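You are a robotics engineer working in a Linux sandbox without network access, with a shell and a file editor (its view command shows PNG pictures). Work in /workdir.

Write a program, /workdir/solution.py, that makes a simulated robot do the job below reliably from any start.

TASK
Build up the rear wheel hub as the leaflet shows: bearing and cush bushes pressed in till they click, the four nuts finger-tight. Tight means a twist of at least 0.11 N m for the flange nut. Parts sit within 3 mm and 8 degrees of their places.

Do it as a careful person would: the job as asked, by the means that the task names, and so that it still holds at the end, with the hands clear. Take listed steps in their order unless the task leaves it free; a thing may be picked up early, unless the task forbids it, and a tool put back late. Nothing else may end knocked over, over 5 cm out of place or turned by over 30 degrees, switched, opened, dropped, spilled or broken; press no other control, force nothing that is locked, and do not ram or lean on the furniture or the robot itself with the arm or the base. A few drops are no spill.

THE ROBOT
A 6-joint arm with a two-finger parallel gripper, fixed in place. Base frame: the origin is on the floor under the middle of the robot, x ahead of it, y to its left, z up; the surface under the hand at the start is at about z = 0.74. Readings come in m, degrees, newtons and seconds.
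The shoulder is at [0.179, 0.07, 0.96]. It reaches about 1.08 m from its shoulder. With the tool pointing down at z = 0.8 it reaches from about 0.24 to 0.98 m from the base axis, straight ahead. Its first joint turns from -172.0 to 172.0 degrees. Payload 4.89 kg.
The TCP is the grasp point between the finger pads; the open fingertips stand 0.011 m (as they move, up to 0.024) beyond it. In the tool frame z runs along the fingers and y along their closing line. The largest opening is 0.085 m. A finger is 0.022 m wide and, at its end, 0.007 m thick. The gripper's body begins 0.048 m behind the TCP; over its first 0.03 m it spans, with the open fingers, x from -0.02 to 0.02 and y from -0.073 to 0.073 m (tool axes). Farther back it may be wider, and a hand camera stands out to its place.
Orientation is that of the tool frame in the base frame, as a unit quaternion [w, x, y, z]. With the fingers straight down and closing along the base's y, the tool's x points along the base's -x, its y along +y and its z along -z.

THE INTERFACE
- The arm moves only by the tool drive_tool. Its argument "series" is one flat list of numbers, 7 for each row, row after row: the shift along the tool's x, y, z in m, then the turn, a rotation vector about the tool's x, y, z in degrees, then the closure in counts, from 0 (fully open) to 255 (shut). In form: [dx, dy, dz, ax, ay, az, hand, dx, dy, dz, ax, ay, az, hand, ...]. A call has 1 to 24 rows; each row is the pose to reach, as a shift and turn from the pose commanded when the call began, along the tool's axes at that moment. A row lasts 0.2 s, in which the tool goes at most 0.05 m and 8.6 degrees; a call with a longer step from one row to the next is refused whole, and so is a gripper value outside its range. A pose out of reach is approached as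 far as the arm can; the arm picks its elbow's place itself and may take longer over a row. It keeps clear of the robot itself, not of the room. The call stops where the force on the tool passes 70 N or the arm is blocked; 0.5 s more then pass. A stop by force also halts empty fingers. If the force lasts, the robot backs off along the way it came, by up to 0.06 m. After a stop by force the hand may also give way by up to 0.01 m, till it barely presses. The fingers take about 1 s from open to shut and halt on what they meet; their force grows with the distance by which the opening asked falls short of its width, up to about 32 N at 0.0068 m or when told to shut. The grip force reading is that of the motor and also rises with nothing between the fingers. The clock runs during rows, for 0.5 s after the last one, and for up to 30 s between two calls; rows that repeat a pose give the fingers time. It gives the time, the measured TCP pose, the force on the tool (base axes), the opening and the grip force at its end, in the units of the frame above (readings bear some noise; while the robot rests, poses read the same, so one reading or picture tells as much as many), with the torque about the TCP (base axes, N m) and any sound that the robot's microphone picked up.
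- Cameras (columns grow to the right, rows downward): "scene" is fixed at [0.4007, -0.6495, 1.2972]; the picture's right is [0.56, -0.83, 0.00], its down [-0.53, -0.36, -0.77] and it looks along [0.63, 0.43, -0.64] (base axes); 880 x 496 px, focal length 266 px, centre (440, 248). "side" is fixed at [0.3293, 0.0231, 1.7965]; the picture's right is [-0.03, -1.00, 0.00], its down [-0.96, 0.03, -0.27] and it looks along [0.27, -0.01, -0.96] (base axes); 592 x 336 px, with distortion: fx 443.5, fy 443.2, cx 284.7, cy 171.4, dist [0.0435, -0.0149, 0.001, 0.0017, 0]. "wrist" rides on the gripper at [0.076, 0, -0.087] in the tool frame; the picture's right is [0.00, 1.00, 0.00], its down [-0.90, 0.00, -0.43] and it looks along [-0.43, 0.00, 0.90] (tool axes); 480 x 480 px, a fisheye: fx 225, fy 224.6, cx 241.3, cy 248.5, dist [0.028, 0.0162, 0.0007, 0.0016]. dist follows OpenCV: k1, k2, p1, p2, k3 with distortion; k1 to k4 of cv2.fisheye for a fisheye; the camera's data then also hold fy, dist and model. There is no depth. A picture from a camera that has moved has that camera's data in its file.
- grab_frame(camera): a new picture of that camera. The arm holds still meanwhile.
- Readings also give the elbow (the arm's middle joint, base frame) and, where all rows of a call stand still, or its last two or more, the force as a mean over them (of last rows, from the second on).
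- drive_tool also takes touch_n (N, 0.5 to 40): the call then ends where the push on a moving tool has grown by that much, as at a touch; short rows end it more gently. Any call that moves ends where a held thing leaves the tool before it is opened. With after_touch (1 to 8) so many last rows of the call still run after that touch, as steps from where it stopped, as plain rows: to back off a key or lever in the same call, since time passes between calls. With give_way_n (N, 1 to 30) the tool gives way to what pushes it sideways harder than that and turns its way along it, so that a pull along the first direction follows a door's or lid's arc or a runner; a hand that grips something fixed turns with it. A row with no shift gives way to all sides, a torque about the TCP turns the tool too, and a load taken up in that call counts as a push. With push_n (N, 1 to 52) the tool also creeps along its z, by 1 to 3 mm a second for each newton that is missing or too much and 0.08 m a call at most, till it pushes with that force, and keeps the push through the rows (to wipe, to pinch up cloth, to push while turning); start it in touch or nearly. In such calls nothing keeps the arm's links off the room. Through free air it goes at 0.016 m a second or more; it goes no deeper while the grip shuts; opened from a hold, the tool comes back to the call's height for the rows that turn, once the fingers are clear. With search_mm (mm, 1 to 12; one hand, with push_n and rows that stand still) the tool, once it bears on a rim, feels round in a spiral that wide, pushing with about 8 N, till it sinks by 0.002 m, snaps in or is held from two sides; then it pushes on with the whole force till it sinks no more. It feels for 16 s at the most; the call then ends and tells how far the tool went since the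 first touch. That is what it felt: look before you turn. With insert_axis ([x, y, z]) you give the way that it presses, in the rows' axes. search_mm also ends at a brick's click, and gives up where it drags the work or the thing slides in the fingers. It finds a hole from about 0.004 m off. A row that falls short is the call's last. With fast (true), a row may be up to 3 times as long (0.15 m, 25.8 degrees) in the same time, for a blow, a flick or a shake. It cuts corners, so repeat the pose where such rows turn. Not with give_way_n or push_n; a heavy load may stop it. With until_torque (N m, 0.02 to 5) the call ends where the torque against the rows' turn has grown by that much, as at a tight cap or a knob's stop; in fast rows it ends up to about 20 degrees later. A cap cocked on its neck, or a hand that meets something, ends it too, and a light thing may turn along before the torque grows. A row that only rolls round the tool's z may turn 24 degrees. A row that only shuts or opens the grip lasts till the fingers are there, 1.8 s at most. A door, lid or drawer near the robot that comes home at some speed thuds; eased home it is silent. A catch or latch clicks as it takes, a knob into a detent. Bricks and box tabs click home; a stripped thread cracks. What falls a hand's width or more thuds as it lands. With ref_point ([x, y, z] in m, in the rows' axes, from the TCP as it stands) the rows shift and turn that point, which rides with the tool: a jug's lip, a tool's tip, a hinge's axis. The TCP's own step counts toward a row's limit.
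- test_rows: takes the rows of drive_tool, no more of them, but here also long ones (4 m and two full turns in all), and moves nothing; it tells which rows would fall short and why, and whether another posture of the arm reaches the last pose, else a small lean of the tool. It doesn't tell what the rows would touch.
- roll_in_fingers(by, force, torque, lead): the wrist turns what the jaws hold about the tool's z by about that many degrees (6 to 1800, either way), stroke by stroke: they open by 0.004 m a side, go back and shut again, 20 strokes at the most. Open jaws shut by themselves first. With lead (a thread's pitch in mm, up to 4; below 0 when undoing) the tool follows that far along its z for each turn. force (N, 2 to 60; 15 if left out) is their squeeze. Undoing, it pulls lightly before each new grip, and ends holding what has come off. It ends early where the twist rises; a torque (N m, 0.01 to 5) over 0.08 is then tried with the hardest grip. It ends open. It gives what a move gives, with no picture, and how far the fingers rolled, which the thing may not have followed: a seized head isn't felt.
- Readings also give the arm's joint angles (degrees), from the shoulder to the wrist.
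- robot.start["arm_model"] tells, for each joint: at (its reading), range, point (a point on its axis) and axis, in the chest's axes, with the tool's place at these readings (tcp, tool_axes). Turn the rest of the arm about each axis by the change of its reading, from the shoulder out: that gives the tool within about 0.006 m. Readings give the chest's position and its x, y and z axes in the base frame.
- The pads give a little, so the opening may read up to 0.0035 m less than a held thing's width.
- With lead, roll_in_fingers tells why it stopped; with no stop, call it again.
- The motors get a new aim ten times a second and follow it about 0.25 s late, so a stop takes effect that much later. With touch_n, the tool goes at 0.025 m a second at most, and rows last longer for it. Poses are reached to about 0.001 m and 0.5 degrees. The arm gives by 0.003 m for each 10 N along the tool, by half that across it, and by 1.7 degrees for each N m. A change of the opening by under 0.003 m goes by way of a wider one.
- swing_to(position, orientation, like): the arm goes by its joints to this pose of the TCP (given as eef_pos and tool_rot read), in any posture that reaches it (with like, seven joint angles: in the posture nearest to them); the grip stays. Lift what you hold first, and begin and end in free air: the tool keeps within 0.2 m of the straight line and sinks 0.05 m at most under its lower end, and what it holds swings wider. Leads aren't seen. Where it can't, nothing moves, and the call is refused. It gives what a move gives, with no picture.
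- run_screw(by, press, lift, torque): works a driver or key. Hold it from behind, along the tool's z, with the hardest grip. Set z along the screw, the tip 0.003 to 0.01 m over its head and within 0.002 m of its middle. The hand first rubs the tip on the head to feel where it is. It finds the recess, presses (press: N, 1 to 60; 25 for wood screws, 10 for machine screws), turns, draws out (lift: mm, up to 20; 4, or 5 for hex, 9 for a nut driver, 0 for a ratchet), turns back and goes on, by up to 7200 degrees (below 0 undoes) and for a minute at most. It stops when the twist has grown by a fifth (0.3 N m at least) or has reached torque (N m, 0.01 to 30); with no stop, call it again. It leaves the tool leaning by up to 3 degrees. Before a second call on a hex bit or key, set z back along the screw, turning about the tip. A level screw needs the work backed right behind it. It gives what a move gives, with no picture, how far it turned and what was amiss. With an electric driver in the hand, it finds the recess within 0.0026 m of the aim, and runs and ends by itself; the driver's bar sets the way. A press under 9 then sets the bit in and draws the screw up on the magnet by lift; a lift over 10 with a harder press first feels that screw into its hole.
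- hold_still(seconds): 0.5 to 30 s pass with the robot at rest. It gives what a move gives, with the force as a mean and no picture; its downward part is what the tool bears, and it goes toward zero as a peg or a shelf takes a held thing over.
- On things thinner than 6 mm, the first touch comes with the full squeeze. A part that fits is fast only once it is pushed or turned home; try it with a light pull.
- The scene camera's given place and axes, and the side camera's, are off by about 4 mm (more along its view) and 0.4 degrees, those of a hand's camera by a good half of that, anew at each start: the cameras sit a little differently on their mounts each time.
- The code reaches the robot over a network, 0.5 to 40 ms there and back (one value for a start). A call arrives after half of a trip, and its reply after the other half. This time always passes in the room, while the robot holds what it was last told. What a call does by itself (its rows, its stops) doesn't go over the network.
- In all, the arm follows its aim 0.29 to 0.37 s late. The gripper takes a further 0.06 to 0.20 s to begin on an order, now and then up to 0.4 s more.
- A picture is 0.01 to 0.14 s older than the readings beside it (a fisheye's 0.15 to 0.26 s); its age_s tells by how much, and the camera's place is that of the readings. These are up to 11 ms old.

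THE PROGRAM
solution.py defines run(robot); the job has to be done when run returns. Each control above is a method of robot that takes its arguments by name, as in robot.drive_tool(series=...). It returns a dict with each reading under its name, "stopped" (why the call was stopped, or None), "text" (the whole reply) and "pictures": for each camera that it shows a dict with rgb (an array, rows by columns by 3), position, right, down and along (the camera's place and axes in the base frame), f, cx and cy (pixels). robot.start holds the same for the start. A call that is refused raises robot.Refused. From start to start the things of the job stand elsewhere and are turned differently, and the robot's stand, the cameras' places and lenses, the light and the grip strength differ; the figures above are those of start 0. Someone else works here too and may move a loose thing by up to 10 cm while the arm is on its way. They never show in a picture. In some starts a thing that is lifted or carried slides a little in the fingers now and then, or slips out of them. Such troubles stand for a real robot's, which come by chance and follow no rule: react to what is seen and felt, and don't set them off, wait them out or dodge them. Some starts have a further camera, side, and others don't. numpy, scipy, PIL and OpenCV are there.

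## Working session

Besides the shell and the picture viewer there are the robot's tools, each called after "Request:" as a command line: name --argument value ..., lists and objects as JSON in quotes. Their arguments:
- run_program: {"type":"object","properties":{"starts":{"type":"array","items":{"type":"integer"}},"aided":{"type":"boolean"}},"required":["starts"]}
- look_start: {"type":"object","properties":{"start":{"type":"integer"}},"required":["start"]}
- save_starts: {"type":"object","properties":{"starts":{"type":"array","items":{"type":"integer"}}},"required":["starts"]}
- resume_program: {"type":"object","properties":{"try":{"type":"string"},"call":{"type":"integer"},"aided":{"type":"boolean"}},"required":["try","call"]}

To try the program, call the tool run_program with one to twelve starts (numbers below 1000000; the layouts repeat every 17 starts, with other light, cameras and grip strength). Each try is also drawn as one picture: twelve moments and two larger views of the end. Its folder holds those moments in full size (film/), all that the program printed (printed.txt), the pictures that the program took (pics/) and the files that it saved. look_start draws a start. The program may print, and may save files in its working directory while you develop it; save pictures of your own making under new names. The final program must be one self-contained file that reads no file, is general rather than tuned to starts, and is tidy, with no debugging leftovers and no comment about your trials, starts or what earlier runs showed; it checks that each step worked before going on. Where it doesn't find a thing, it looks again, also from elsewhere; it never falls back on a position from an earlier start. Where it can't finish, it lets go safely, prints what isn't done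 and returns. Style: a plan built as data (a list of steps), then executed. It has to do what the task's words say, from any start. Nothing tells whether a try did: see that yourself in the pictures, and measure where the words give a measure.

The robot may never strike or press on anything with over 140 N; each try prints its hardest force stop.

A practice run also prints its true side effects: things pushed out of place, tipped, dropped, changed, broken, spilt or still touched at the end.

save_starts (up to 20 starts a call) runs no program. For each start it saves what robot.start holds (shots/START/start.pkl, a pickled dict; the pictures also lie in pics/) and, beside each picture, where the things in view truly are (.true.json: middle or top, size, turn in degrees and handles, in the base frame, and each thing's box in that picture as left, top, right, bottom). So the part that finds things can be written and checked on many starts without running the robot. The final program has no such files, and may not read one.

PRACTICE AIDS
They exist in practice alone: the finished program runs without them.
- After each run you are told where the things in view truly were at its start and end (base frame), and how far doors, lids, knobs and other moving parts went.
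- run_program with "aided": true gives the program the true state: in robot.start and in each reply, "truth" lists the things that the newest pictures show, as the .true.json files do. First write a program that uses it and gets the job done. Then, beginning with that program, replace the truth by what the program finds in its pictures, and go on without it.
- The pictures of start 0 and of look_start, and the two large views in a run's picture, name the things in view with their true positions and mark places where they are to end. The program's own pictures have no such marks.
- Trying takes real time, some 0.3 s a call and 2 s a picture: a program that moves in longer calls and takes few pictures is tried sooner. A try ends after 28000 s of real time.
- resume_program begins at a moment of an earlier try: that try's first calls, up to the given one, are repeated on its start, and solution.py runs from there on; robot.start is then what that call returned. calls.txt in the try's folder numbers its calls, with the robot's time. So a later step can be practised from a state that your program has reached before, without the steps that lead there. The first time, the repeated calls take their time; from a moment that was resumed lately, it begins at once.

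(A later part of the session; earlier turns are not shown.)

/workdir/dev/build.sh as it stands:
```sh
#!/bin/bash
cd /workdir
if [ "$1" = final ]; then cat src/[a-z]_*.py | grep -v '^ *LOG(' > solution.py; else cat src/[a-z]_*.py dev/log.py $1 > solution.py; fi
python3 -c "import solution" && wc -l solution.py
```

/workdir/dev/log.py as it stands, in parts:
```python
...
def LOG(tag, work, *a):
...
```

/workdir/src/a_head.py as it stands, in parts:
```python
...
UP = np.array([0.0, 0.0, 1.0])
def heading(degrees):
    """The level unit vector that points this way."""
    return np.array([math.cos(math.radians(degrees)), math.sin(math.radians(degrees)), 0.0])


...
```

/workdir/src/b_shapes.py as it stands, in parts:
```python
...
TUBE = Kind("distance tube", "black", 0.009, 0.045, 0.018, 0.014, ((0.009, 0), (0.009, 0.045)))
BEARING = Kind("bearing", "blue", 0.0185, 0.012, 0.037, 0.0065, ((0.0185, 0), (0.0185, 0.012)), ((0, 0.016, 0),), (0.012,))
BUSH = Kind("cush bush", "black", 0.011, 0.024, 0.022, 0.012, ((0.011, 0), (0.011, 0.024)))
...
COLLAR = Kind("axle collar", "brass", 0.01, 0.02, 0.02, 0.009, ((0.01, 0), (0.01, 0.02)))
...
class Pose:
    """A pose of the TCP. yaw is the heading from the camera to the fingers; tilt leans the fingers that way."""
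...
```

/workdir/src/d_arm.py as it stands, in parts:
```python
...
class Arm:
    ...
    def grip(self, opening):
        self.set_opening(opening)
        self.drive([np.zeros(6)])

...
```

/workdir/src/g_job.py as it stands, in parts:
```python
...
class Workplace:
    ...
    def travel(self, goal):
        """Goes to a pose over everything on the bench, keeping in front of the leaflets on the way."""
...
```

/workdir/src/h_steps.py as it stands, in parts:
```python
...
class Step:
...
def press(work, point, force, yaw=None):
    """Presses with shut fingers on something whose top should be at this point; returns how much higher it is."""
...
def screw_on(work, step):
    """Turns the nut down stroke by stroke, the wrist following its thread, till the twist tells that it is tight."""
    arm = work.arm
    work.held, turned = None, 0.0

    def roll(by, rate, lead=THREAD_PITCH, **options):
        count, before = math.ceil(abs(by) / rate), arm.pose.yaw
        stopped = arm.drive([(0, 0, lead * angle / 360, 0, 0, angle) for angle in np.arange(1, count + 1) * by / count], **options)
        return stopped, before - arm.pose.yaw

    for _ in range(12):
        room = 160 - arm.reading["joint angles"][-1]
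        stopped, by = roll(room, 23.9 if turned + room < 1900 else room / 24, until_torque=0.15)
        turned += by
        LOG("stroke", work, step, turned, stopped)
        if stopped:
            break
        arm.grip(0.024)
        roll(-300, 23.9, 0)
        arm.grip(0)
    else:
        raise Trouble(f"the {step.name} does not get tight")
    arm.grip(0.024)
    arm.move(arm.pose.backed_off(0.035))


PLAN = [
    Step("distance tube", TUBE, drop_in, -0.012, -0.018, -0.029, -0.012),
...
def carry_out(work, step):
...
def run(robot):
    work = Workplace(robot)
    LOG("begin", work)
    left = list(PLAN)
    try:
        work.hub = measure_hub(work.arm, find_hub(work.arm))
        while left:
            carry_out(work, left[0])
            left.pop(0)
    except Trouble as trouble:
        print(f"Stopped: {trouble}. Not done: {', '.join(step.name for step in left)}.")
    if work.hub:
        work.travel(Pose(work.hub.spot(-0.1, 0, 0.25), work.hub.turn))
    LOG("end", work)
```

```bash
cd /workdir; cut -c1-190 runs/021_start34/log.txt | head -128
```

```text
    0 #0 begin
   60 #43 survey hub [0.66   0.0297 0.828 ] -0.07 ['rier', 'cket', 'ring', 'bush', 'tube', 'bush', 'bush', 'ring', 'bush', ' nut', 'bush', 'llar', 'llar', ' nut', ' nut']
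   75 #45 inspect distance tube -> distance tube 0.65 yaw/tilt -10 0 at [0.573  0.1181] turn 0.0 | true distance tube [-0.0, -0.9] 179.0 0
   81 #49 took distance tube opening 0.02 foot [0.5, -0.0, 55.6] off [0.6, 0.7, 0.5] yaw/tilt -10.0 0
   84 #51 inhand opening 0.02 true-thought [0.2, 0.3, 0.2] turn -0.0 tilt 0
   88 #54 lowered distance tube reached -28.2 off [-0.6, 0.1] F [0.0, -0.1, -0.3]
   98 #60 top distance tube excess -0.1 clicks 0
  102 #62 inspect bearing -> bearing 0.38 yaw/tilt 0 0 at [ 0.5345 -0.0034] turn 0.0 | true wheel bearing [2.5, -0.4] 23.0 0
PRINT bearing: the bearing is not where it was seen
  102 #62 trouble clicks 0 []
  119 #75 survey hub [0.66   0.0297 0.828 ] -0.07 ['rier', 'cket', 'ring', 'bush', 'bush', 'bush', 'ring', 'bush', ' nut', 'bush', 'llar', 'llar', ' nut', ' nut']
  130 #77 inspect bearing -> bearing 0.41 yaw/tilt 50 0 at [ 0.5338 -0.0015] turn 0.0 | true wheel bearing [1.8, 1.5] 23.0 0
PRINT bearing: the bearing is not where it was seen
  130 #77 trouble clicks 0 []
  148 #90 survey hub [0.66   0.0297 0.828 ] -0.07 ['rier', 'cket', 'ring', 'bush', 'bush', 'bush', 'ring', 'ring', 'bush', ' nut', ' nut', 'llar', 'llar', ' nut']
  163 #93 inspect bearing -> bearing 0.47 yaw/tilt -120 0 at [ 0.5327 -0.0006] turn 0.0 | true wheel bearing [0.7, 2.4] 23.0 0
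PRINT bearing: the bearing is not where it was seen
  163 #93 trouble clicks 0 []
  183 #107 survey hub [0.66   0.0297 0.828 ] -0.07 ['rier', 'cket', 'ring', 'bush', 'bush', 'bush', 'bush', ' nut', 'llar', 'bush', 'llar', 'llar', ' nut', ' nut']
  201 #110 inspect bearing -> bearing 0.79 yaw/tilt -170 0 at [ 0.5319 -0.0034] turn 0.0 | true wheel bearing [-0.1, -0.4] 23.0 0
  207 #114 took bearing opening 0.04 foot [0.2, -0.0, 28.4] off [-0.5, 1.0, 0.1] yaw/tilt -170.0 0
  215 #117 inhand opening 0.04 true-thought [-0.7, -0.4, -0.0] turn 0.0 tilt 0
  218 #120 lowered bearing reached -4.1 off [-0.4, -0.2] F [-0.2, 0.2, -1.4]
      heard snap at 227.3
  228 #126 top bearing excess 0.0 clicks 1
  232 #128 inspect cush bush -> cush bush 0.78 yaw/tilt 50 0 at [ 0.6389 -0.094 ] turn 0.0 | true cush bush [-0.1, 0.0] -60.0 0
  238 #132 took cush bush opening 0.02 foot [0.5, -0.0, 36.1] off [0.0, 0.6, 0.1] yaw/tilt 50.0 0
  242 #134 inhand opening 0.02 true-thought [-0.2, -0.4, 0.1] turn 0.0 tilt 0
  246 #137 lowered cush bush 1 reached -10.2 off [-0.2, -0.2] F [-0.8, -0.2, -0.1]
      heard snap at 254.8
  256 #143 top cush bush 1 excess 0.1 clicks 2
  260 #145 inspect cush bush -> cush bush 0.62 yaw/tilt 0 0 at [ 0.6319 -0.2872] turn 0.0 | true cush bush [-0.1, -0.2] 141.0 0
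  265 #149 took cush bush opening 0.02 foot [0.1, -0.0, 36.2] off [0.3, 0.1, 0.2] yaw/tilt 0.0 0
  270 #151 inhand opening 0.02 true-thought [-0.4, -0.4, 0.1] turn -0.0 tilt 0
  272 #154 lowered cush bush 2 reached -1.6 off [-0.1, -0.4] F [-0.2, 0.3, 0.5]
      heard snap at 281.7
  283 #160 top cush bush 2 excess 0.2 clicks 3
  287 #162 inspect cush bush -> cush bush 0.78 yaw/tilt 0 0 at [ 0.537 -0.29 ] turn 0.0 | true cush bush [-1.0, -0.0] 73.0 0
  292 #166 took cush bush opening 0.02 foot [0.2, -0.0, 36.2] off [0.2, 0.2, 0.2] yaw/tilt 0.0 0
  297 #168 inhand opening 0.02 true-thought [-1.2, -0.1, -0.4] turn -0.0 tilt 1
  300 #171 lowered cush bush 3 reached -1.2 off [-0.6, -0.2] F [-0.5, -0.7, 0.3]
      heard snap at 309.4
  310 #177 top cush bush 3 excess 0.0 clicks 4
  314 #179 inspect cush bush -> cush bush 0.74 yaw/tilt 0 0 at [ 0.6866 -0.3238] turn 0.0 | true cush bush [-0.4, 0.2] 177.0 0
  320 #183 took cush bush opening 0.02 foot [0.3, -0.0, 36.4] off [0.1, -0.5, 0.4] yaw/tilt 0.0 0
  324 #185 inhand opening 0.02 true-thought [-0.6, 0.5, 0.2] turn -0.0 tilt 1
  328 #188 lowered cush bush 4 reached -10.9 off [-0.4, -0.3] F [0.1, -0.5, -0.2]
      heard snap at 336.7
  338 #194 top cush bush 4 excess 0.0 clicks 5
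  341 #196 inspect sprocket carrier -> sprocket carrier 0.58 yaw/tilt 0 0 at [ 0.5081 -0.167 ] turn -38.18 | true sprocket carrier [0.1, -0.0] 142.0 0
  350 #201 took sprocket carrier opening 0.04 foot [-0.1, -0.0, 50.1] off [0.0, 0.1, 0.2] yaw/tilt -38.18 0
  354 #203 inhand opening 0.04 true-thought [-0.5, -0.1, -0.1] turn 0.09 tilt 0
  359 #206 lowered sprocket carrier reached -15.8 off [-0.0, -0.5] F [-1.1, -0.8, -1.9]
  368 #212 top sprocket carrier excess 0.5 clicks 5
  372 #214 inspect sprocket -> sprocket 1.0 yaw/tilt -9 0 at [0.6531 0.2791] turn 79.16 | true bright drive sprocket [0.1, 0.1] -101.0 0
  378 #218 took sprocket opening 0.05 foot [0.3, -45.7, 19.6] off [0.0, -0.3, 0.3] yaw/tilt -10.84 0
  383 #220 inhand opening 0.05 true-thought [-0.1, -0.8, 2.7] turn 0.17 tilt 2
  385 #223 lowered sprocket reached 22.98 off [-0.0, 0.4] F [-0.9, 0.6, -5.4]
  396 #229 top sprocket excess 0.0 clicks 5
  399 #231 inspect axle collar -> axle collar 0.71 yaw/tilt 40 0 at [0.8007 0.0199] turn 0.0 | true axle collar [0.7, -0.1] -29.0 0
  403 #233 inspect flange nut -> flange nut 0.93 yaw/tilt 40 0 at [ 0.7185 -0.1568] turn 0.0 | true flange nut [-0.5, 0.2] -147.0 0
  408 #237 took flange nut opening 0.01 foot [0.4, -0.0, 29.5] off [0.3, 0.3, -0.2] yaw/tilt 40.0 0
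  412 #239 inhand opening 0.01 true-thought [-0.8, -0.2, -0.5] turn 0.0 tilt 1
      heard pop at 415.8
  416 #242 lowered flange nut 1 reached 23.6 off [0.3, 0.1] F [-0.7, 0.2, -3.2]
  418 #243 stroke 167 [0.3, 0.3, 52.8] lean [4.2, -1.5] F [3.0, -1.5, -0.5] T [-0.04, -0.01, 0.02] op 0.01 
  427 #247 stroke 467 [0.1, 0.1, 51.4] lean [-1.8, -2.2] F [0.1, -0.8, -0.5] T [-0.01, 0.02, 0.02] op 0.01 
  436 #251 stroke 766 [0.8, 0.1, 50.7] lean [-2.2, 1.8] F [0.4, -0.4, -0.1] T [0.04, -0.03, 0.03] op 0.01 
  444 #255 stroke 1067 [0.4, 0.0, 50.5] lean [4.0, 0.5] F [0.7, 1.4, 2.7] T [-0.02, 0.02, 0.01] op 0.01 
  453 #259 stroke 1367 [0.5, 0.2, 48.8] lean [-4.0, -0.5] F [0.5, 0.2, -0.5] T [-0.03, 0.0, 0.03] op 0.01 
  462 #263 stroke 1667 [0.3, 0.2, 48.3] lean [-1.5, -4.2] F [0.8, 1.2, 2.2] T [-0.05, -0.01, 0.05] op 0.01 
  473 #267 stroke 1966 [0.0, -0.2, 47.0] lean [0.0, 0.0] F [-0.3, -0.2, 0.5] T [0.03, 0.01, 0.01] op 0.01 
  484 #271 stroke 2266 [0.5, -0.3, 45.8] lean [-2.0, -0.2] F [0.9, -2.7, 0.3] T [-0.06, 0.02, 0.07] op 0.01 
      stop: stopped in row 2: the torque grew by the amount asked; the commanded pose is now the measured one
  490 #275 stroke 2271 [0.5, -0.1, 45.7] lean [-3.6, 1.7] F [0.1, -0.1, 0.1] T [0.0, -0.02, -0.2] op 0.01 STOP
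  499 #280 inspect axle collar -> flange nut 0.64 yaw/tilt 0 0 at [0.7962 0.2213] turn 0.0 | true flange nut [0.2, 0.3] 138.0 0
  504 #284 took flange nut opening 0.01 foot [0.2, -0.0, 29.3] off [0.2, 0.5, -0.4] yaw/tilt 0.0 0
  509 #286 inhand opening 0.01 true-thought [-0.5, -0.1, 0.1] turn -0.0 tilt 0
      heard snap at 512.0
  512 #289 lowered flange nut 2 reached 23.6 off [-0.3, 0.5] F [-0.1, -0.8, -0.1]
  514 #290 stroke 173 [0.2, -0.4, 52.3] lean [-0.1, 2.0] F [0.0, 0.8, -3.0] T [-0.02, 0.01, 0.0] op 0.01 
  523 #294 stroke 474 [0.1, -0.5, 51.6] lean [-4.0, -0.2] F [0.0, 0.3, 0.0] T [-0.01, 0.0, 0.06] op 0.01 
  532 #298 stroke 774 [-0.4, -0.4, 50.9] lean [-3.8, -4.2] F [-1.9, -2.7, 0.1] T [0.0, 0.0, 0.03] op 0.01 
  541 #302 stroke 1074 [-0.1, -0.2, 49.8] lean [-6.1, 1.7] F [-3.1, -1.6, 0.7] T [-0.06, 0.08, 0.04] op 0.01 
  550 #306 stroke 1374 [-0.2, -0.3, 48.7] lean [-2.2, 3.9] F [0.4, -0.3, 0.0] T [0.04, -0.01, 0.02] op 0.01 
  559 #310 stroke 1675 [-0.1, -0.3, 47.7] lean [-0.1, 2.0] F [-0.5, 0.7, 0.4] T [0.02, -0.02, 0.03] op 0.01 
  570 #314 stroke 1975 [-0.5, -0.2, 46.7] lean [-2.2, 3.9] F [0.5, -0.3, -0.3] T [0.0, 0.06, 0.0] op 0.01 
      stop: stopped in row 18: the torque grew by the amount asked; the commanded pose is now the measured one
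  579 #318 stroke 2172 [-0.3, 0.3, 45.9] lean [-4.4, 0.7] F [0.0, -0.6, 0.2] T [-0.04, 0.03, -0.2] op 0.01 STOP
  586 #322 inspect flange nut -> flange nut 0.9 yaw/tilt -70 15 at [0.8541 0.2729] turn 0.0 | true flange nut [0.1, -0.1] -118.0 0
  591 #326 took flange nut opening 0.01 foot [5.4, -0.0, 29.7] off [-0.4, 0.9, 0.0] yaw/tilt -70.0 22
  606 #333 inspect flange nut -> flange nut 1.0 yaw/tilt 0 0 at [ 0.6593 -0.163 ] turn 0.0 | true flange nut [-0.7, -0.0] -47.0 0
  612 #337 took flange nut opening 0.01 foot [0.8, -0.0, 30.1] off [0.8, 0.3, 0.4] yaw/tilt 0.0 0
  616 #339 inhand opening 0.01 true-thought [-0.2, -0.1, 0.5] turn 0.0 tilt 0
  619 #342 lowered flange nut 3 reached 24.0 off [-0.2, -0.0] F [0.4, 1.3, -0.9]
  621 #343 stroke 168 [-0.1, 0.3, 53.6] lean [-4.2, 1.6] F [-3.2, 2.0, 0.1] T [0.05, 0.0, 0.02] op 0.01 
  630 #347 stroke 468 [0.6, 0.6, 52.8] lean [-2.2, 1.8] F [1.0, 0.1, -0.3] T [0.0, 0.01, 0.03] op 0.01 
      heard pop, pop at 639.5
  640 #351 stroke 767 [0.7, 0.1, 51.2] lean [-0.4, 4.0] F [0.4, -0.7, 0.8] T [-0.02, -0.02, -0.02] op 0.01 
      heard snap at 641.3
      heard pop at 645.8
      heard snap at 649.0
  649 #355 stroke 1068 [0.9, 0.6, 50.7] lean [3.8, 2.4] F [0.0, 0.7, 0.4] T [-0.04, 0.03, 0.05] op 0.01 
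  658 #359 stroke 1367 [0.6, 0.6, 49.5] lean [4.0, 0.4] F [1.4, -1.5, 0.0] T [0.03, -0.01, 0.02] op 0.01 
  667 #363 stroke 1668 [0.7, 0.5, 48.5] lean [-4.2, 1.6] F [-1.9, 3.1, 0.4] T [0.06, 0.04, 0.01] op 0.01 
  678 #367 stroke 1968 [0.9, 0.3, 47.5] lean [-0.7, 6.0] F [-0.9, 0.1, -0.3] T [0.03, -0.01, -0.02] op 0.01 
      stop: stopped in row 19: the torque grew by the amount asked; the commanded pose is now the measured one
  688 #371 stroke 2173 [0.3, 0.4, 47.5] lean [-3.2, 2.4] F [0.3, -1.0, 0.7] T [-0.01, 0.0, -0.22] op 0.01 STOP
  695 #375 inspect flange nut -> flange nut 0.67 yaw/tilt -70 0 at [0.8235 0.3323] turn 0.0 | true flange nut [-0.5, 0.3] 76.0 0
  700 #379 took flange nut opening 0.01 foot [-0.1, -0.0, 29.7] off [0.7, 0.3, 0.0] yaw/tilt -70.0 0
  705 #381 inhand opening 0.01 true-thought [-0.5, -0.3, 0.3] turn -0.0 tilt 1
      heard pop, snap at 708.6
  709 #384 lowered flange nut 4 reached 23.5 off [0.3, 0.0] F [-0.5, -0.4, -2.3]
  711 #385 stroke 173 [0.1, 0.2, 52.5] lean [2.0, 0.1] F [-0.4, 0.5, 0.0] T [0.0, 0.0, 0.01] op 0.01 
  720 #389 stroke 473 [-0.0, -0.5, 52.6] lean [0.1, -2.0] F [1.4, -2.6, 2.9] T [-0.01, -0.08, 0.01] op 0.01 
      heard pop, snap at 728.1
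  728 #393 stroke 774 [-0.9, 0.1, 50.3] lean [-4.0, -0.2] F [-2.9, -1.8, 0.3] T [0.03, 0.04, 0.05] op 0.01 
  737 #397 stroke 1074 [-0.0, -0.1, 49.9] lean [1.7, 4.1] F [1.3, 0.3, 0.0] T [-0.04, 0.0, 0.04] op 0.01 
  746 #401 stroke 1374 [0.3, -0.2, 48.9] lean [0.0, 0.0] F [0.8, -0.8, 0.4] T [0.01, 0.0, 0.03] op 0.01 
      heard pop, snap at 752.2
  756 #405 stroke 1674 [-0.2, -0.2, 47.5] lean [-2.1, 1.9] F [-0.1, -0.3, 0.0] T [-0.04, -0.01, -0.01] op 0.01 
  768 #409 stroke 1974 [0.1, -0.4, 46.8] lean [-2.1, 1.9] F [-0.5, 0.0, 0.2] T [-0.02, 0.02, 0.0] op 0.01 
      stop: stopped in row 18: the torque grew by the amount asked; the commanded pose is now the measured one
  778 #413 stroke 2174 [-0.0, -0.3, 46.1] lean [0.4, -2.8] F [0.5, -0.4, -1.0] T [0.02, -0.03, -0.18] op 0.01 STOP
  786 #417 inspect axle collar -> axle collar 0.73 yaw/tilt 40 0 at [0.7997 0.02  ] turn 0.0 | true axle collar [-0.3, 0.0] -29.0 0
  791 #421 took axle collar opening 0.02 foot [0.7, -0.0, 35.1] off [0.6, 0.4, 0.0] yaw/tilt 40.0 0
  796 #423 inhand opening 0.02 true-thought [0.1, 0.3, -0.1] turn -0.0 tilt 0
  799 #426 lowered axle collar reached 14.1 off [-0.2, -0.4] F [0.4, -0.2, 0.3]
```

```bash
cd /workdir && python3 - <<'E'
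s=open('src/b_shapes.py').read()
s=s.replace(", ((0, 0.016, 0),), (0.012,))",")")
open('src/b_shapes.py','w').write(s)
s=open('src/h_steps.py').read()
s=s.replace('''        arm.grip(0.024)
        roll(-300, 23.9, 0)
        arm.grip(0)
''','''        arm.grip(0.024)
        roll(-300, 23.9, 0)
        arm.grip(0.0115 if turned < 1900 else 0)
''')
s=s.replace('''PLAN = [''','''def reseat_bushes(work):
    """Presses over each bush in turn till every one that was heard to let go has clicked again."""
    for force in (20, 30, 38):
        for way in range(0, 360, 90):
            if work.arm.clicks >= CATCHES:
                return
            point = work.hub.top + 0.033 * heading(work.hub.turn + way) + 0.016 * UP
            yaw = work.hub.turn + (90 if way % 180 == 0 else 0)
            work.travel(Pose(point + 0.06 * UP, yaw))
            press(work, point, force)
            LOG("reseat", work, way, force, work.arm.clicks)


CATCHES = 5
PLAN = [''')
s=s.replace('''            carry_out(work, left[0])
''','''            if left[0].kind is COLLAR:
                reseat_bushes(work)
            carry_out(work, left[0])
''')
open('src/h_steps.py','w').write(s)
E
dev/build.sh
```

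```text
1093 solution.py
```

Request:
run_program --starts '[52,53,54,55,61,62,64,66]' --aided true

```text
start 52: the program ran to its end; ended at 280 s after 163 calls; force stops 0; side effects: none; picture: runs/022_start52/film.png
truly, at the start (base frame, m): distance tube middle [0.345, -0.835, 0.762], turned -142.0 degrees; sprocket carrier middle [0.39, -0.728, 0.761], turned -157.0 degrees; bright drive sprocket middle [0.546, -0.267, 0.757], turned -147.0 degrees; axle collar middle [0.593, -0.592, 0.75], turned 72.0 degrees; wheel bearing middle [0.626, -0.554, 0.746], turned -49.0 degrees; cush bush middle [0.232, -0.407, 0.752], turned -166.0 degrees; cush bush middle [0.261, -0.569, 0.752], turned -154.0 degrees; cush bush middle [0.347, -0.605, 0.752], turned 66.0 degrees; cush bush middle [0.336, -0.509, 0.752], turned -43.0 degrees; flange nut middle [0.778, -0.259, 0.746], turned -86.0 degrees; flange nut middle [0.608, -0.463, 0.746], turned -24.0 degrees; flange nut middle [0.366, -0.43, 0.746], turned -46.0 degrees; flange nut middle [0.658, -0.42, 0.746], turned -58.0 degrees; indicator bulb middle [0.75, -0.007, 0.762], turned -135.0 degrees; stop lamp bulb middle [0.788, 0.032, 0.765], turned -135.0 degrees; bulb holder middle [0.788, 0.032, 0.748], turned -135.0 degrees
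truly, at the end (base frame, m): distance tube middle [0.488, -0.516, 0.793], turned -140.0 degrees; sprocket carrier middle [0.39, -0.728, 0.761], turned -157.0 degrees; bright drive sprocket middle [0.546, -0.267, 0.757], turned -147.0 degrees; axle collar middle [0.593, -0.592, 0.75], turned 72.0 degrees; wheel bearing middle [0.488, -0.516, 0.822], turned -90.0 degrees; cush bush middle [0.514, -0.49, 0.818], turned -160.0 degrees; cush bush middle [0.287, -0.562, 0.752], turned -154.0 degrees; cush bush middle [0.462, -0.49, 0.818], turned 71.0 degrees; cush bush middle [0.514, -0.542, 0.818], turned -61.0 degrees; flange nut middle [0.778, -0.259, 0.746], turned -86.0 degrees; flange nut middle [0.608, -0.463, 0.746], turned -24.0 degrees; flange nut middle [0.366, -0.43, 0.746], turned -46.0 degrees; flange nut middle [0.658, -0.42, 0.746], turned -58.0 degrees; sprocket board middle [0.546, -0.267, 0.747], turned -147.0 degrees; hub leaflet middle [0.666, -0.731, 0.873], turned -135.0 degrees
cush bush 1: the fingers missed the cush bush
cush bush 4: the arm was stopped: stopped in row 11: the held thing left the tool; the commanded pose is now the measured one
Stopped: the cush bush has slipped out of the fingers. Not done: cush bush 4, sprocket carrier, sprocket, flange nut 1, flange nut 2, flange nut 3, flange nut 4, axle collar.

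start 53: the program ran to its end; ended at 693 s after 369 calls; force stops 0; side effects: none; picture: runs/022_start53/film.png
truly, at the start (base frame, m): distance tube middle [0.774, -0.214, 0.762], turned -150.0 degrees; sprocket carrier middle [0.885, -0.234, 0.761], turned -69.0 degrees; bright drive sprocket middle [0.708, 0.207, 0.757], turned -62.0 degrees; axle collar middle [0.749, -0.154, 0.75], turned 135.0 degrees; wheel bearing middle [0.94, -0.112, 0.746], turned 96.0 degrees; cush bush middle [0.644, -0.233, 0.752], turned -23.0 degrees; cush bush middle [0.951, -0.043, 0.752], turned -23.0 degrees; cush bush middle [0.658, 0.028, 0.752], turned 4.0 degrees; cush bush middle [0.808, -0.388, 0.752], turned 90.0 degrees; flange nut middle [0.908, 0.079, 0.746], turned -124.0 degrees; flange nut middle [0.868, 0.257, 0.746], turned 140.0 degrees; flange nut middle [0.904, 0.131, 0.746], turned 63.0 degrees; flange nut middle [0.865, 0.203, 0.746], turned 39.0 degrees; indicator bulb middle [0.635, 0.525, 0.762], turned -90.0 degrees; sprocket board middle [0.708, 0.207, 0.747], turned -62.0 degrees; stop lamp bulb middle [0.635, 0.58, 0.765], turned -90.0 degrees
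truly, at the end (base frame, m): distance tube middle [0.81, -0.021, 0.793], turned -148.0 degrees; sprocket carrier middle [0.81, -0.02, 0.833], turned -90.0 degrees; bright drive sprocket middle [0.81, -0.021, 0.841], turned -90.0 degrees; axle collar middle [0.81, -0.021, 0.852], turned 115.0 degrees; wheel bearing middle [0.81, -0.02, 0.822], turned 97.0 degrees; cush bush middle [0.773, -0.02, 0.818], turned -26.0 degrees; cush bush middle [0.847, -0.02, 0.818], turned -31.0 degrees; cush bush middle [0.81, 0.017, 0.818], turned 3.0 degrees; cush bush middle [0.81, -0.057, 0.818], turned 90.0 degrees; flange nut middle [0.84, 0.01, 0.85], turned -41.0 degrees; flange nut middle [0.84, -0.051, 0.85], turned 179.0 degrees; flange nut middle [0.779, -0.051, 0.85], turned 19.0 degrees; flange nut middle [0.779, 0.01, 0.85], turned 97.0 degrees; sprocket board middle [0.708, 0.207, 0.747], turned -62.0 degrees; hub leaflet middle [1.091, -0.02, 0.873], turned -90.0 degrees

start 54: the program ran to its end; ended at 922 s after 480 calls; force stops 0; side effects: none; picture: runs/022_start54/film.png
truly, at the start (base frame, m): distance tube middle [0.437, -0.33, 0.762], turned 15.0 degrees; sprocket carrier middle [0.427, -0.629, 0.761], turned -111.0 degrees; bright drive sprocket middle [0.661, -0.298, 0.757], turned -136.0 degrees; axle collar middle [0.284, -0.554, 0.75], turned -64.0 degrees; wheel bearing middle [0.391, -0.418, 0.746], turned -87.0 degrees; cush bush middle [0.387, -0.311, 0.752], turned -8.0 degrees; cush bush middle [0.308, -0.728, 0.752], turned 7.0 degrees; cush bush middle [0.59, -0.565, 0.752], turned -142.0 degrees; cush bush middle [0.22, -0.433, 0.752], turned 138.0 degrees; flange nut middle [0.889, -0.432, 0.746],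 turned 147.0 degrees; flange nut middle [0.921, -0.308, 0.746], turned 25.0 degrees; flange nut middle [0.66, -0.486, 0.746], turned -21.0 degrees; flange nut middle [0.543, -0.341, 0.746], turned 56.0 degrees; red-ringed bright gear middle [0.081, -0.781, 0.748], turned -135.0 degrees; blue-ringed bright gear middle [0.202, -0.788, 0.748], turned -135.0 degrees; yellow-ringed dark gear middle [0.025, -0.838, 0.748], turned -135.0 degrees
truly, at the end (base frame, m): distance tube middle [0.523, -0.481, 0.793], turned 15.0 degrees; sprocket carrier middle [0.523, -0.481, 0.833], turned -135.0 degrees; bright drive sprocket middle [0.524, -0.481, 0.841], turned -135.0 degrees; axle collar middle [0.523, -0.481, 0.852], turned -68.0 degrees; wheel bearing middle [0.523, -0.481, 0.822], turned -84.0 degrees; cush bush middle [0.549, -0.455, 0.818], turned -15.0 degrees; cush bush middle [0.497, -0.507, 0.818], turned 16.0 degrees; cush bush middle [0.549, -0.507, 0.818], turned -142.0 degrees; cush bush middle [0.497, -0.455, 0.818], turned 136.0 degrees; flange nut middle [0.523, -0.438, 0.85], turned 150.0 degrees; flange nut middle [0.523, -0.524, 0.85], turned 91.0 degrees; flange nut middle [0.566, -0.481, 0.85], turned 92.0 degrees; flange nut middle [0.48, -0.481, 0.85], turned 152.0 degrees; sprocket board middle [0.661, -0.298, 0.747], turned -136.0 degrees; hub leaflet middle [0.738, -0.668, 0.873], turned -137.0 degrees
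sprocket carrier: the sprocket carrier does not go in
sprocket carrier: the sprocket carrier does not go in
flange nut 2: the flange nut 2 does not go in

start 55: the program ran to its end; ended at 826 s after 440 calls; force stops 0; side effects: none; picture: runs/022_start55/film.png
truly, at the start (base frame, m): distance tube middle [0.28, -0.616, 0.762], turned -9.0 degrees; sprocket carrier middle [0.238, -0.731, 0.761], turned -110.0 degrees; bright drive sprocket middle [0.545, -0.441, 0.757], turned -127.0 degrees; axle collar middle [0.029, -0.604, 0.75], turned -44.0 degrees; wheel bearing middle [0.126, -0.824, 0.746], turned -142.0 degrees; cush bush middle [0.338, -0.684, 0.752], turned -79.0 degrees; cush bush middle [0.29, -0.847, 0.752], turned -152.0 degrees; cush bush middle [0.487, -0.703, 0.752], turned 100.0 degrees; cush bush middle [0.163, -0.632, 0.752], turned -5.0 degrees; flange nut middle [0.801, -0.502, 0.746], turned 8.0 degrees; flange nut middle [0.72, -0.395, 0.746], turned -142.0 degrees; flange nut middle [0.295, -0.535, 0.746], turned -178.0 degrees; flange nut middle [0.427, -0.726, 0.746], turned -58.0 degrees; indicator bulb middle [0.679, -0.078, 0.762], turned -135.0 degrees; indicator lens middle [0.76, -0.124, 0.765], turned -135.0 degrees; stop lamp bulb middle [0.718, -0.039, 0.765], turned -135.0 degrees
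truly, at the end (base frame, m): distance tube middle [0.417, -0.586, 0.793], turned 14.0 degrees; sprocket carrier middle [0.417, -0.587, 0.833], turned -135.0 degrees; bright drive sprocket middle [0.417, -0.587, 0.841], turned -135.0 degrees; axle collar middle [0.417, -0.587, 0.852], turned -128.0 degrees; wheel bearing middle [0.417, -0.587, 0.822], turned -138.0 degrees; cush bush middle [0.443, -0.561, 0.818], turned -15.0 degrees; cush bush middle [0.391, -0.613, 0.818], turned -153.0 degrees; cush bush middle [0.443, -0.613, 0.818], turned 104.0 degrees; cush bush middle [0.391, -0.561, 0.818], turned 12.0 degrees; flange nut middle [0.417, -0.544, 0.85], turned -61.0 degrees; flange nut middle [0.417, -0.63, 0.85], turned -147.0 degrees; flange nut middle [0.46, -0.587, 0.85], turned 93.0 degrees; flange nut middle [0.374, -0.587, 0.85], turned -172.0 degrees; sprocket board middle [0.545, -0.441, 0.747], turned -127.0 degrees; hub leaflet middle [0.648, -0.732, 0.873], turned -133.0 degrees
cush bush 3: the cush bush 3 does not go in
flange nut 4: the fingers missed the flange nut

start 61: the program ran to its end; ended at 747 s after 395 calls; force stops 0; side effects: none; picture: runs/022_start61/film.png
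truly, at the start (base frame, m): distance tube middle [0.519, -0.534, 0.762], turned 45.0 degrees; sprocket carrier middle [0.358, -0.861, 0.761], turned -120.0 degrees; bright drive sprocket middle [0.662, -0.496, 0.757], turned -135.0 degrees; axle collar middle [0.108, -0.867, 0.75], turned -174.0 degrees; wheel bearing middle [0.241, -0.736, 0.746], turned 20.0 degrees; cush bush middle [0.469, -0.787, 0.752], turned -83.0 degrees; cush bush middle [0.253, -0.65, 0.752], turned 136.0 degrees; cush bush middle [0.4, -0.503, 0.752], turned -43.0 degrees; cush bush middle [0.335, -0.701, 0.752], turned -165.0 degrees; flange nut middle [0.596, -0.668, 0.746], turned -128.0 degrees; flange nut middle [0.57, -0.713, 0.746], turned 29.0 degrees; flange nut middle [0.745, -0.585, 0.746], turned -107.0 degrees; flange nut middle [0.802, -0.655, 0.746], turned 100.0 degrees
truly, at the end (base frame, m): distance tube middle [0.453, -0.622, 0.793], turned 104.0 degrees; sprocket carrier middle [0.452, -0.623, 0.833], turned -135.0 degrees; bright drive sprocket middle [0.452, -0.622, 0.841], turned -134.0 degrees; axle collar middle [0.108, -0.867, 0.75], turned -174.0 degrees; wheel bearing middle [0.453, -0.622, 0.822], turned 27.0 degrees; cush bush middle [0.479, -0.596, 0.818], turned -92.0 degrees; cush bush middle [0.426, -0.648, 0.818], turned 143.0 degrees; cush bush middle [0.479, -0.648, 0.818], turned -46.0 degrees; cush bush middle [0.426, -0.596, 0.818], turned 165.0 degrees; flange nut middle [0.409, -0.623, 0.85], turned -113.0 degrees; flange nut middle [0.495, -0.622, 0.85], turned 31.0 degrees; flange nut middle [0.745, -0.585, 0.746], turned -107.0 degrees; flange nut middle [0.802, -0.655, 0.746], turned 100.0 degrees; sprocket board middle [0.662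, -0.496, 0.747], turned -135.0 degrees; hub leaflet middle [0.633, -0.843, 0.873], turned -136.0 degrees
distance tube: the distance tube does not go in
cush bush 3: the cush bush 3 does not go in
flange nut 3: the hand cannot get at the axle collar
flange nut 3: the hand cannot get at the axle collar
flange nut 3: the hand cannot get at the axle collar
flange nut 3: the hand cannot get at the axle collar
flange nut 3: the hand cannot get at the axle collar
flange nut 3: the hand cannot get at the axle collar
Stopped: too many tries have failed. Not done: flange nut 3, flange nut 4, axle collar.

start 62: the program ran to its end; ended at 391 s after 206 calls; force stops 0; side effects: gb gear26 was pushed out of place; picture: runs/022_start62/film.png
truly, at the start (base frame, m): distance tube middle [0.746, 0.387, 0.762], turned -170.0 degrees; sprocket carrier middle [0.939, 0.215, 0.761], turned -50.0 degrees; bright drive sprocket middle [0.517, 0.397, 0.757], turned -34.0 degrees; axle collar middle [0.777, 0.244, 0.75], turned -64.0 degrees; wheel bearing middle [1.089, 0.24, 0.746], turned -37.0 degrees; cush bush middle [0.688, 0.092, 0.752], turned 174.0 degrees; cush bush middle [0.811, 0.068, 0.752], turned -157.0 degrees; cush bush middle [0.799, 0.417, 0.752], turned 126.0 degrees; cush bush middle [0.796, 0.345, 0.752], turned -89.0 degrees; flange nut middle [0.417, 0.492, 0.746], turned -19.0 degrees; flange nut middle [0.699, 0.741, 0.746], turned 118.0 degrees; flange nut middle [0.587, 0.671, 0.746], turned 7.0 degrees; flange nut middle [0.573, 0.226, 0.746], turned -38.0 degrees; indicator lens middle [0.23, 0.654, 0.765], turned -45.0 degrees; indicator lens middle [0.3, 0.711, 0.765], turned -45.0 degrees; indicator bulb middle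 [0.184, 0.573, 0.762], turned -45.0 degrees
truly, at the end (base frame, m): distance tube middle [0.693, 0.311, 0.793], turned -165.0 degrees; sprocket carrier middle [0.939, 0.215, 0.761], turned -50.0 degrees; bright drive sprocket middle [0.517, 0.397, 0.757], turned -34.0 degrees; axle collar middle [0.777, 0.244, 0.75], turned -64.0 degrees; wheel bearing middle [1.089, 0.24, 0.746], turned -37.0 degrees; cush bush middle [0.688, 0.092, 0.752], turned 174.0 degrees; cush bush middle [0.811, 0.068, 0.752], turned -157.0 degrees; cush bush middle [0.799, 0.417, 0.752], turned 126.0 degrees; cush bush middle [0.796, 0.345, 0.752], turned -89.0 degrees; flange nut middle [0.417, 0.492, 0.746], turned -19.0 degrees; flange nut middle [0.699, 0.741, 0.746], turned 118.0 degrees; flange nut middle [0.587, 0.671, 0.746], turned 7.0 degrees; flange nut middle [0.573, 0.226, 0.746], turned -38.0 degrees; blue-ringed bright gear middle [0.567, 0.106, 0.748], turned 5.0 degrees; sprocket board middle [0.517, 0.397, 0.747], turned -34.0 degrees; hub leaflet middle [0.941, 0.464, 0.873], turned -46.0 degrees
distance tube: the distance tube is not where it was seen
distance tube: the distance tube does not go in
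bearing: the hand cannot get at the bearing
bearing: the hand cannot get at the bearing
bearing: the bearing is not where it was seen
bearing: the bearing is not where it was seen
bearing: the hand cannot get at the bearing
bearing: the bearing does not go in
Stopped: too many tries have failed. Not done: bearing, cush bush 1, cush bush 2, cush bush 3, cush bush 4, sprocket carrier, sprocket, flange nut 1, flange nut 2, flange nut 3, flange nut 4, axle collar.

start 64: the program ran to its end; ended at 768 s after 402 calls; force stops 0; side effects: none; picture: runs/022_start64/film.png
truly, at the start (base frame, m): distance tube middle [0.622, -0.628, 0.762], turned 84.0 degrees; sprocket carrier middle [0.499, -0.703, 0.761], turned -106.0 degrees; bright drive sprocket middle [0.675, -0.343, 0.757], turned -135.0 degrees; axle collar middle [0.284, -0.663, 0.75], turned 164.0 degrees; wheel bearing middle [0.364, -0.448, 0.746], turned -80.0 degrees; cush bush middle [0.246, -0.72, 0.752], turned -76.0 degrees; cush bush middle [0.503, -0.858, 0.752], turned -30.0 degrees; cush bush middle [0.543, -0.38, 0.752], turned -50.0 degrees; cush bush middle [0.33, -0.497, 0.752], turned -138.0 degrees; flange nut middle [0.756, -0.433, 0.746], turned 67.0 degrees; flange nut middle [0.854, -0.312, 0.746], turned -132.0 degrees; flange nut middle [0.717, -0.462, 0.746], turned 146.0 degrees; flange nut middle [0.387, -0.541, 0.746], turned -145.0 degrees; sprocket board middle [0.675, -0.343, 0.747], turned -135.0 degrees; indicator bulb middle [0.82, -0.007, 0.762], turned -135.0 degrees
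truly, at the end (base frame, m): distance tube middle [0.559, -0.516, 0.793], turned 73.0 degrees; sprocket carrier middle [0.558, -0.516, 0.833], turned -135.0 degrees; bright drive sprocket middle [0.558, -0.516, 0.841], turned -135.0 degrees; axle collar middle [0.558, -0.516, 0.852], turned 79.0 degrees; wheel bearing middle [0.559, -0.516, 0.822], turned -55.0 degrees; cush bush middle [0.532, -0.542, 0.818], turned -76.0 degrees; cush bush middle [0.532, -0.49, 0.818], turned -45.0 degrees; cush bush middle [0.585, -0.542, 0.818], turned -45.0 degrees; cush bush middle [0.585, -0.49, 0.818], turned -135.0 degrees; flange nut middle [0.515, -0.516, 0.85], turned 34.0 degrees; flange nut middle [0.558, -0.559, 0.85], turned -106.0 degrees; flange nut middle [0.601, -0.516, 0.85], turned 142.0 degrees; flange nut middle [0.558, -0.473, 0.85], turned -88.0 degrees; sprocket board middle [0.675, -0.343, 0.747], turned -135.0 degrees; hub leaflet middle [0.757, -0.715, 0.873], turned -135.0 degrees
flange nut 1: the flange nut is not where it was seen

start 66: the program ran to its end; ended at 884 s after 449 calls; force stops 0; side effects: none; picture: runs/022_start66/film.png
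truly, at the start (base frame, m): distance tube middle [0.491, -0.617, 0.762], turned -48.0 degrees; sprocket carrier middle [0.44, -0.765, 0.761], turned -39.0 degrees; bright drive sprocket middle [0.74, -0.382, 0.757], turned -135.0 degrees; axle collar middle [0.632, -0.637, 0.75], turned -174.0 degrees; wheel bearing middle [0.38, -0.379, 0.746], turned 77.0 degrees; cush bush middle [0.294, -0.594, 0.752], turned -156.0 degrees; cush bush middle [0.297, -0.707, 0.752], turned -172.0 degrees; cush bush middle [0.364, -0.491, 0.752], turned 39.0 degrees; cush bush middle [0.437, -0.59, 0.752], turned -168.0 degrees; flange nut middle [0.663, -0.593, 0.746], turned -130.0 degrees; flange nut middle [0.898, -0.323, 0.746], turned 93.0 degrees; flange nut middle [0.849, -0.483, 0.746], turned 144.0 degrees; flange nut middle [0.678, -0.484, 0.746], turned 136.0 degrees; blue-ringed bright gear middle [0.237, -0.824, 0.748], turned -135.0 degrees; red-ringed bright gear middle [0.117, -0.817, 0.748], turned -135.0 degrees
truly, at the end (base frame, m): distance tube middle [0.559, -0.516, 0.793], turned 13.0 degrees; sprocket carrier middle [0.559, -0.516, 0.833], turned -44.0 degrees; bright drive sprocket middle [0.559, -0.516, 0.841], turned -134.0 degrees; axle collar middle [0.558, -0.516, 0.852], turned 150.0 degrees; wheel bearing middle [0.559, -0.516, 0.822], turned 84.0 degrees; cush bush middle [0.532, -0.49, 0.818], turned -166.0 degrees; cush bush middle [0.532, -0.542, 0.818], turned -167.0 degrees; cush bush middle [0.585, -0.542, 0.818], turned 17.0 degrees; cush bush middle [0.585, -0.49, 0.818], turned -123.0 degrees; flange nut middle [0.602, -0.516, 0.85], turned -83.0 degrees; flange nut middle [0.559, -0.559, 0.85], turned 150.0 degrees; flange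 nut middle [0.558, -0.473, 0.85], turned -163.0 degrees; flange nut middle [0.516, -0.516, 0.85], turned -144.0 degrees; sprocket board middle [0.74, -0.382, 0.747], turned -135.0 degrees; hub leaflet middle [0.739, -0.727, 0.873], turned -135.0 degrees
cush bush 1: the cush bush 1 does not go in
cush bush 2: the fingers missed the cush bush
```

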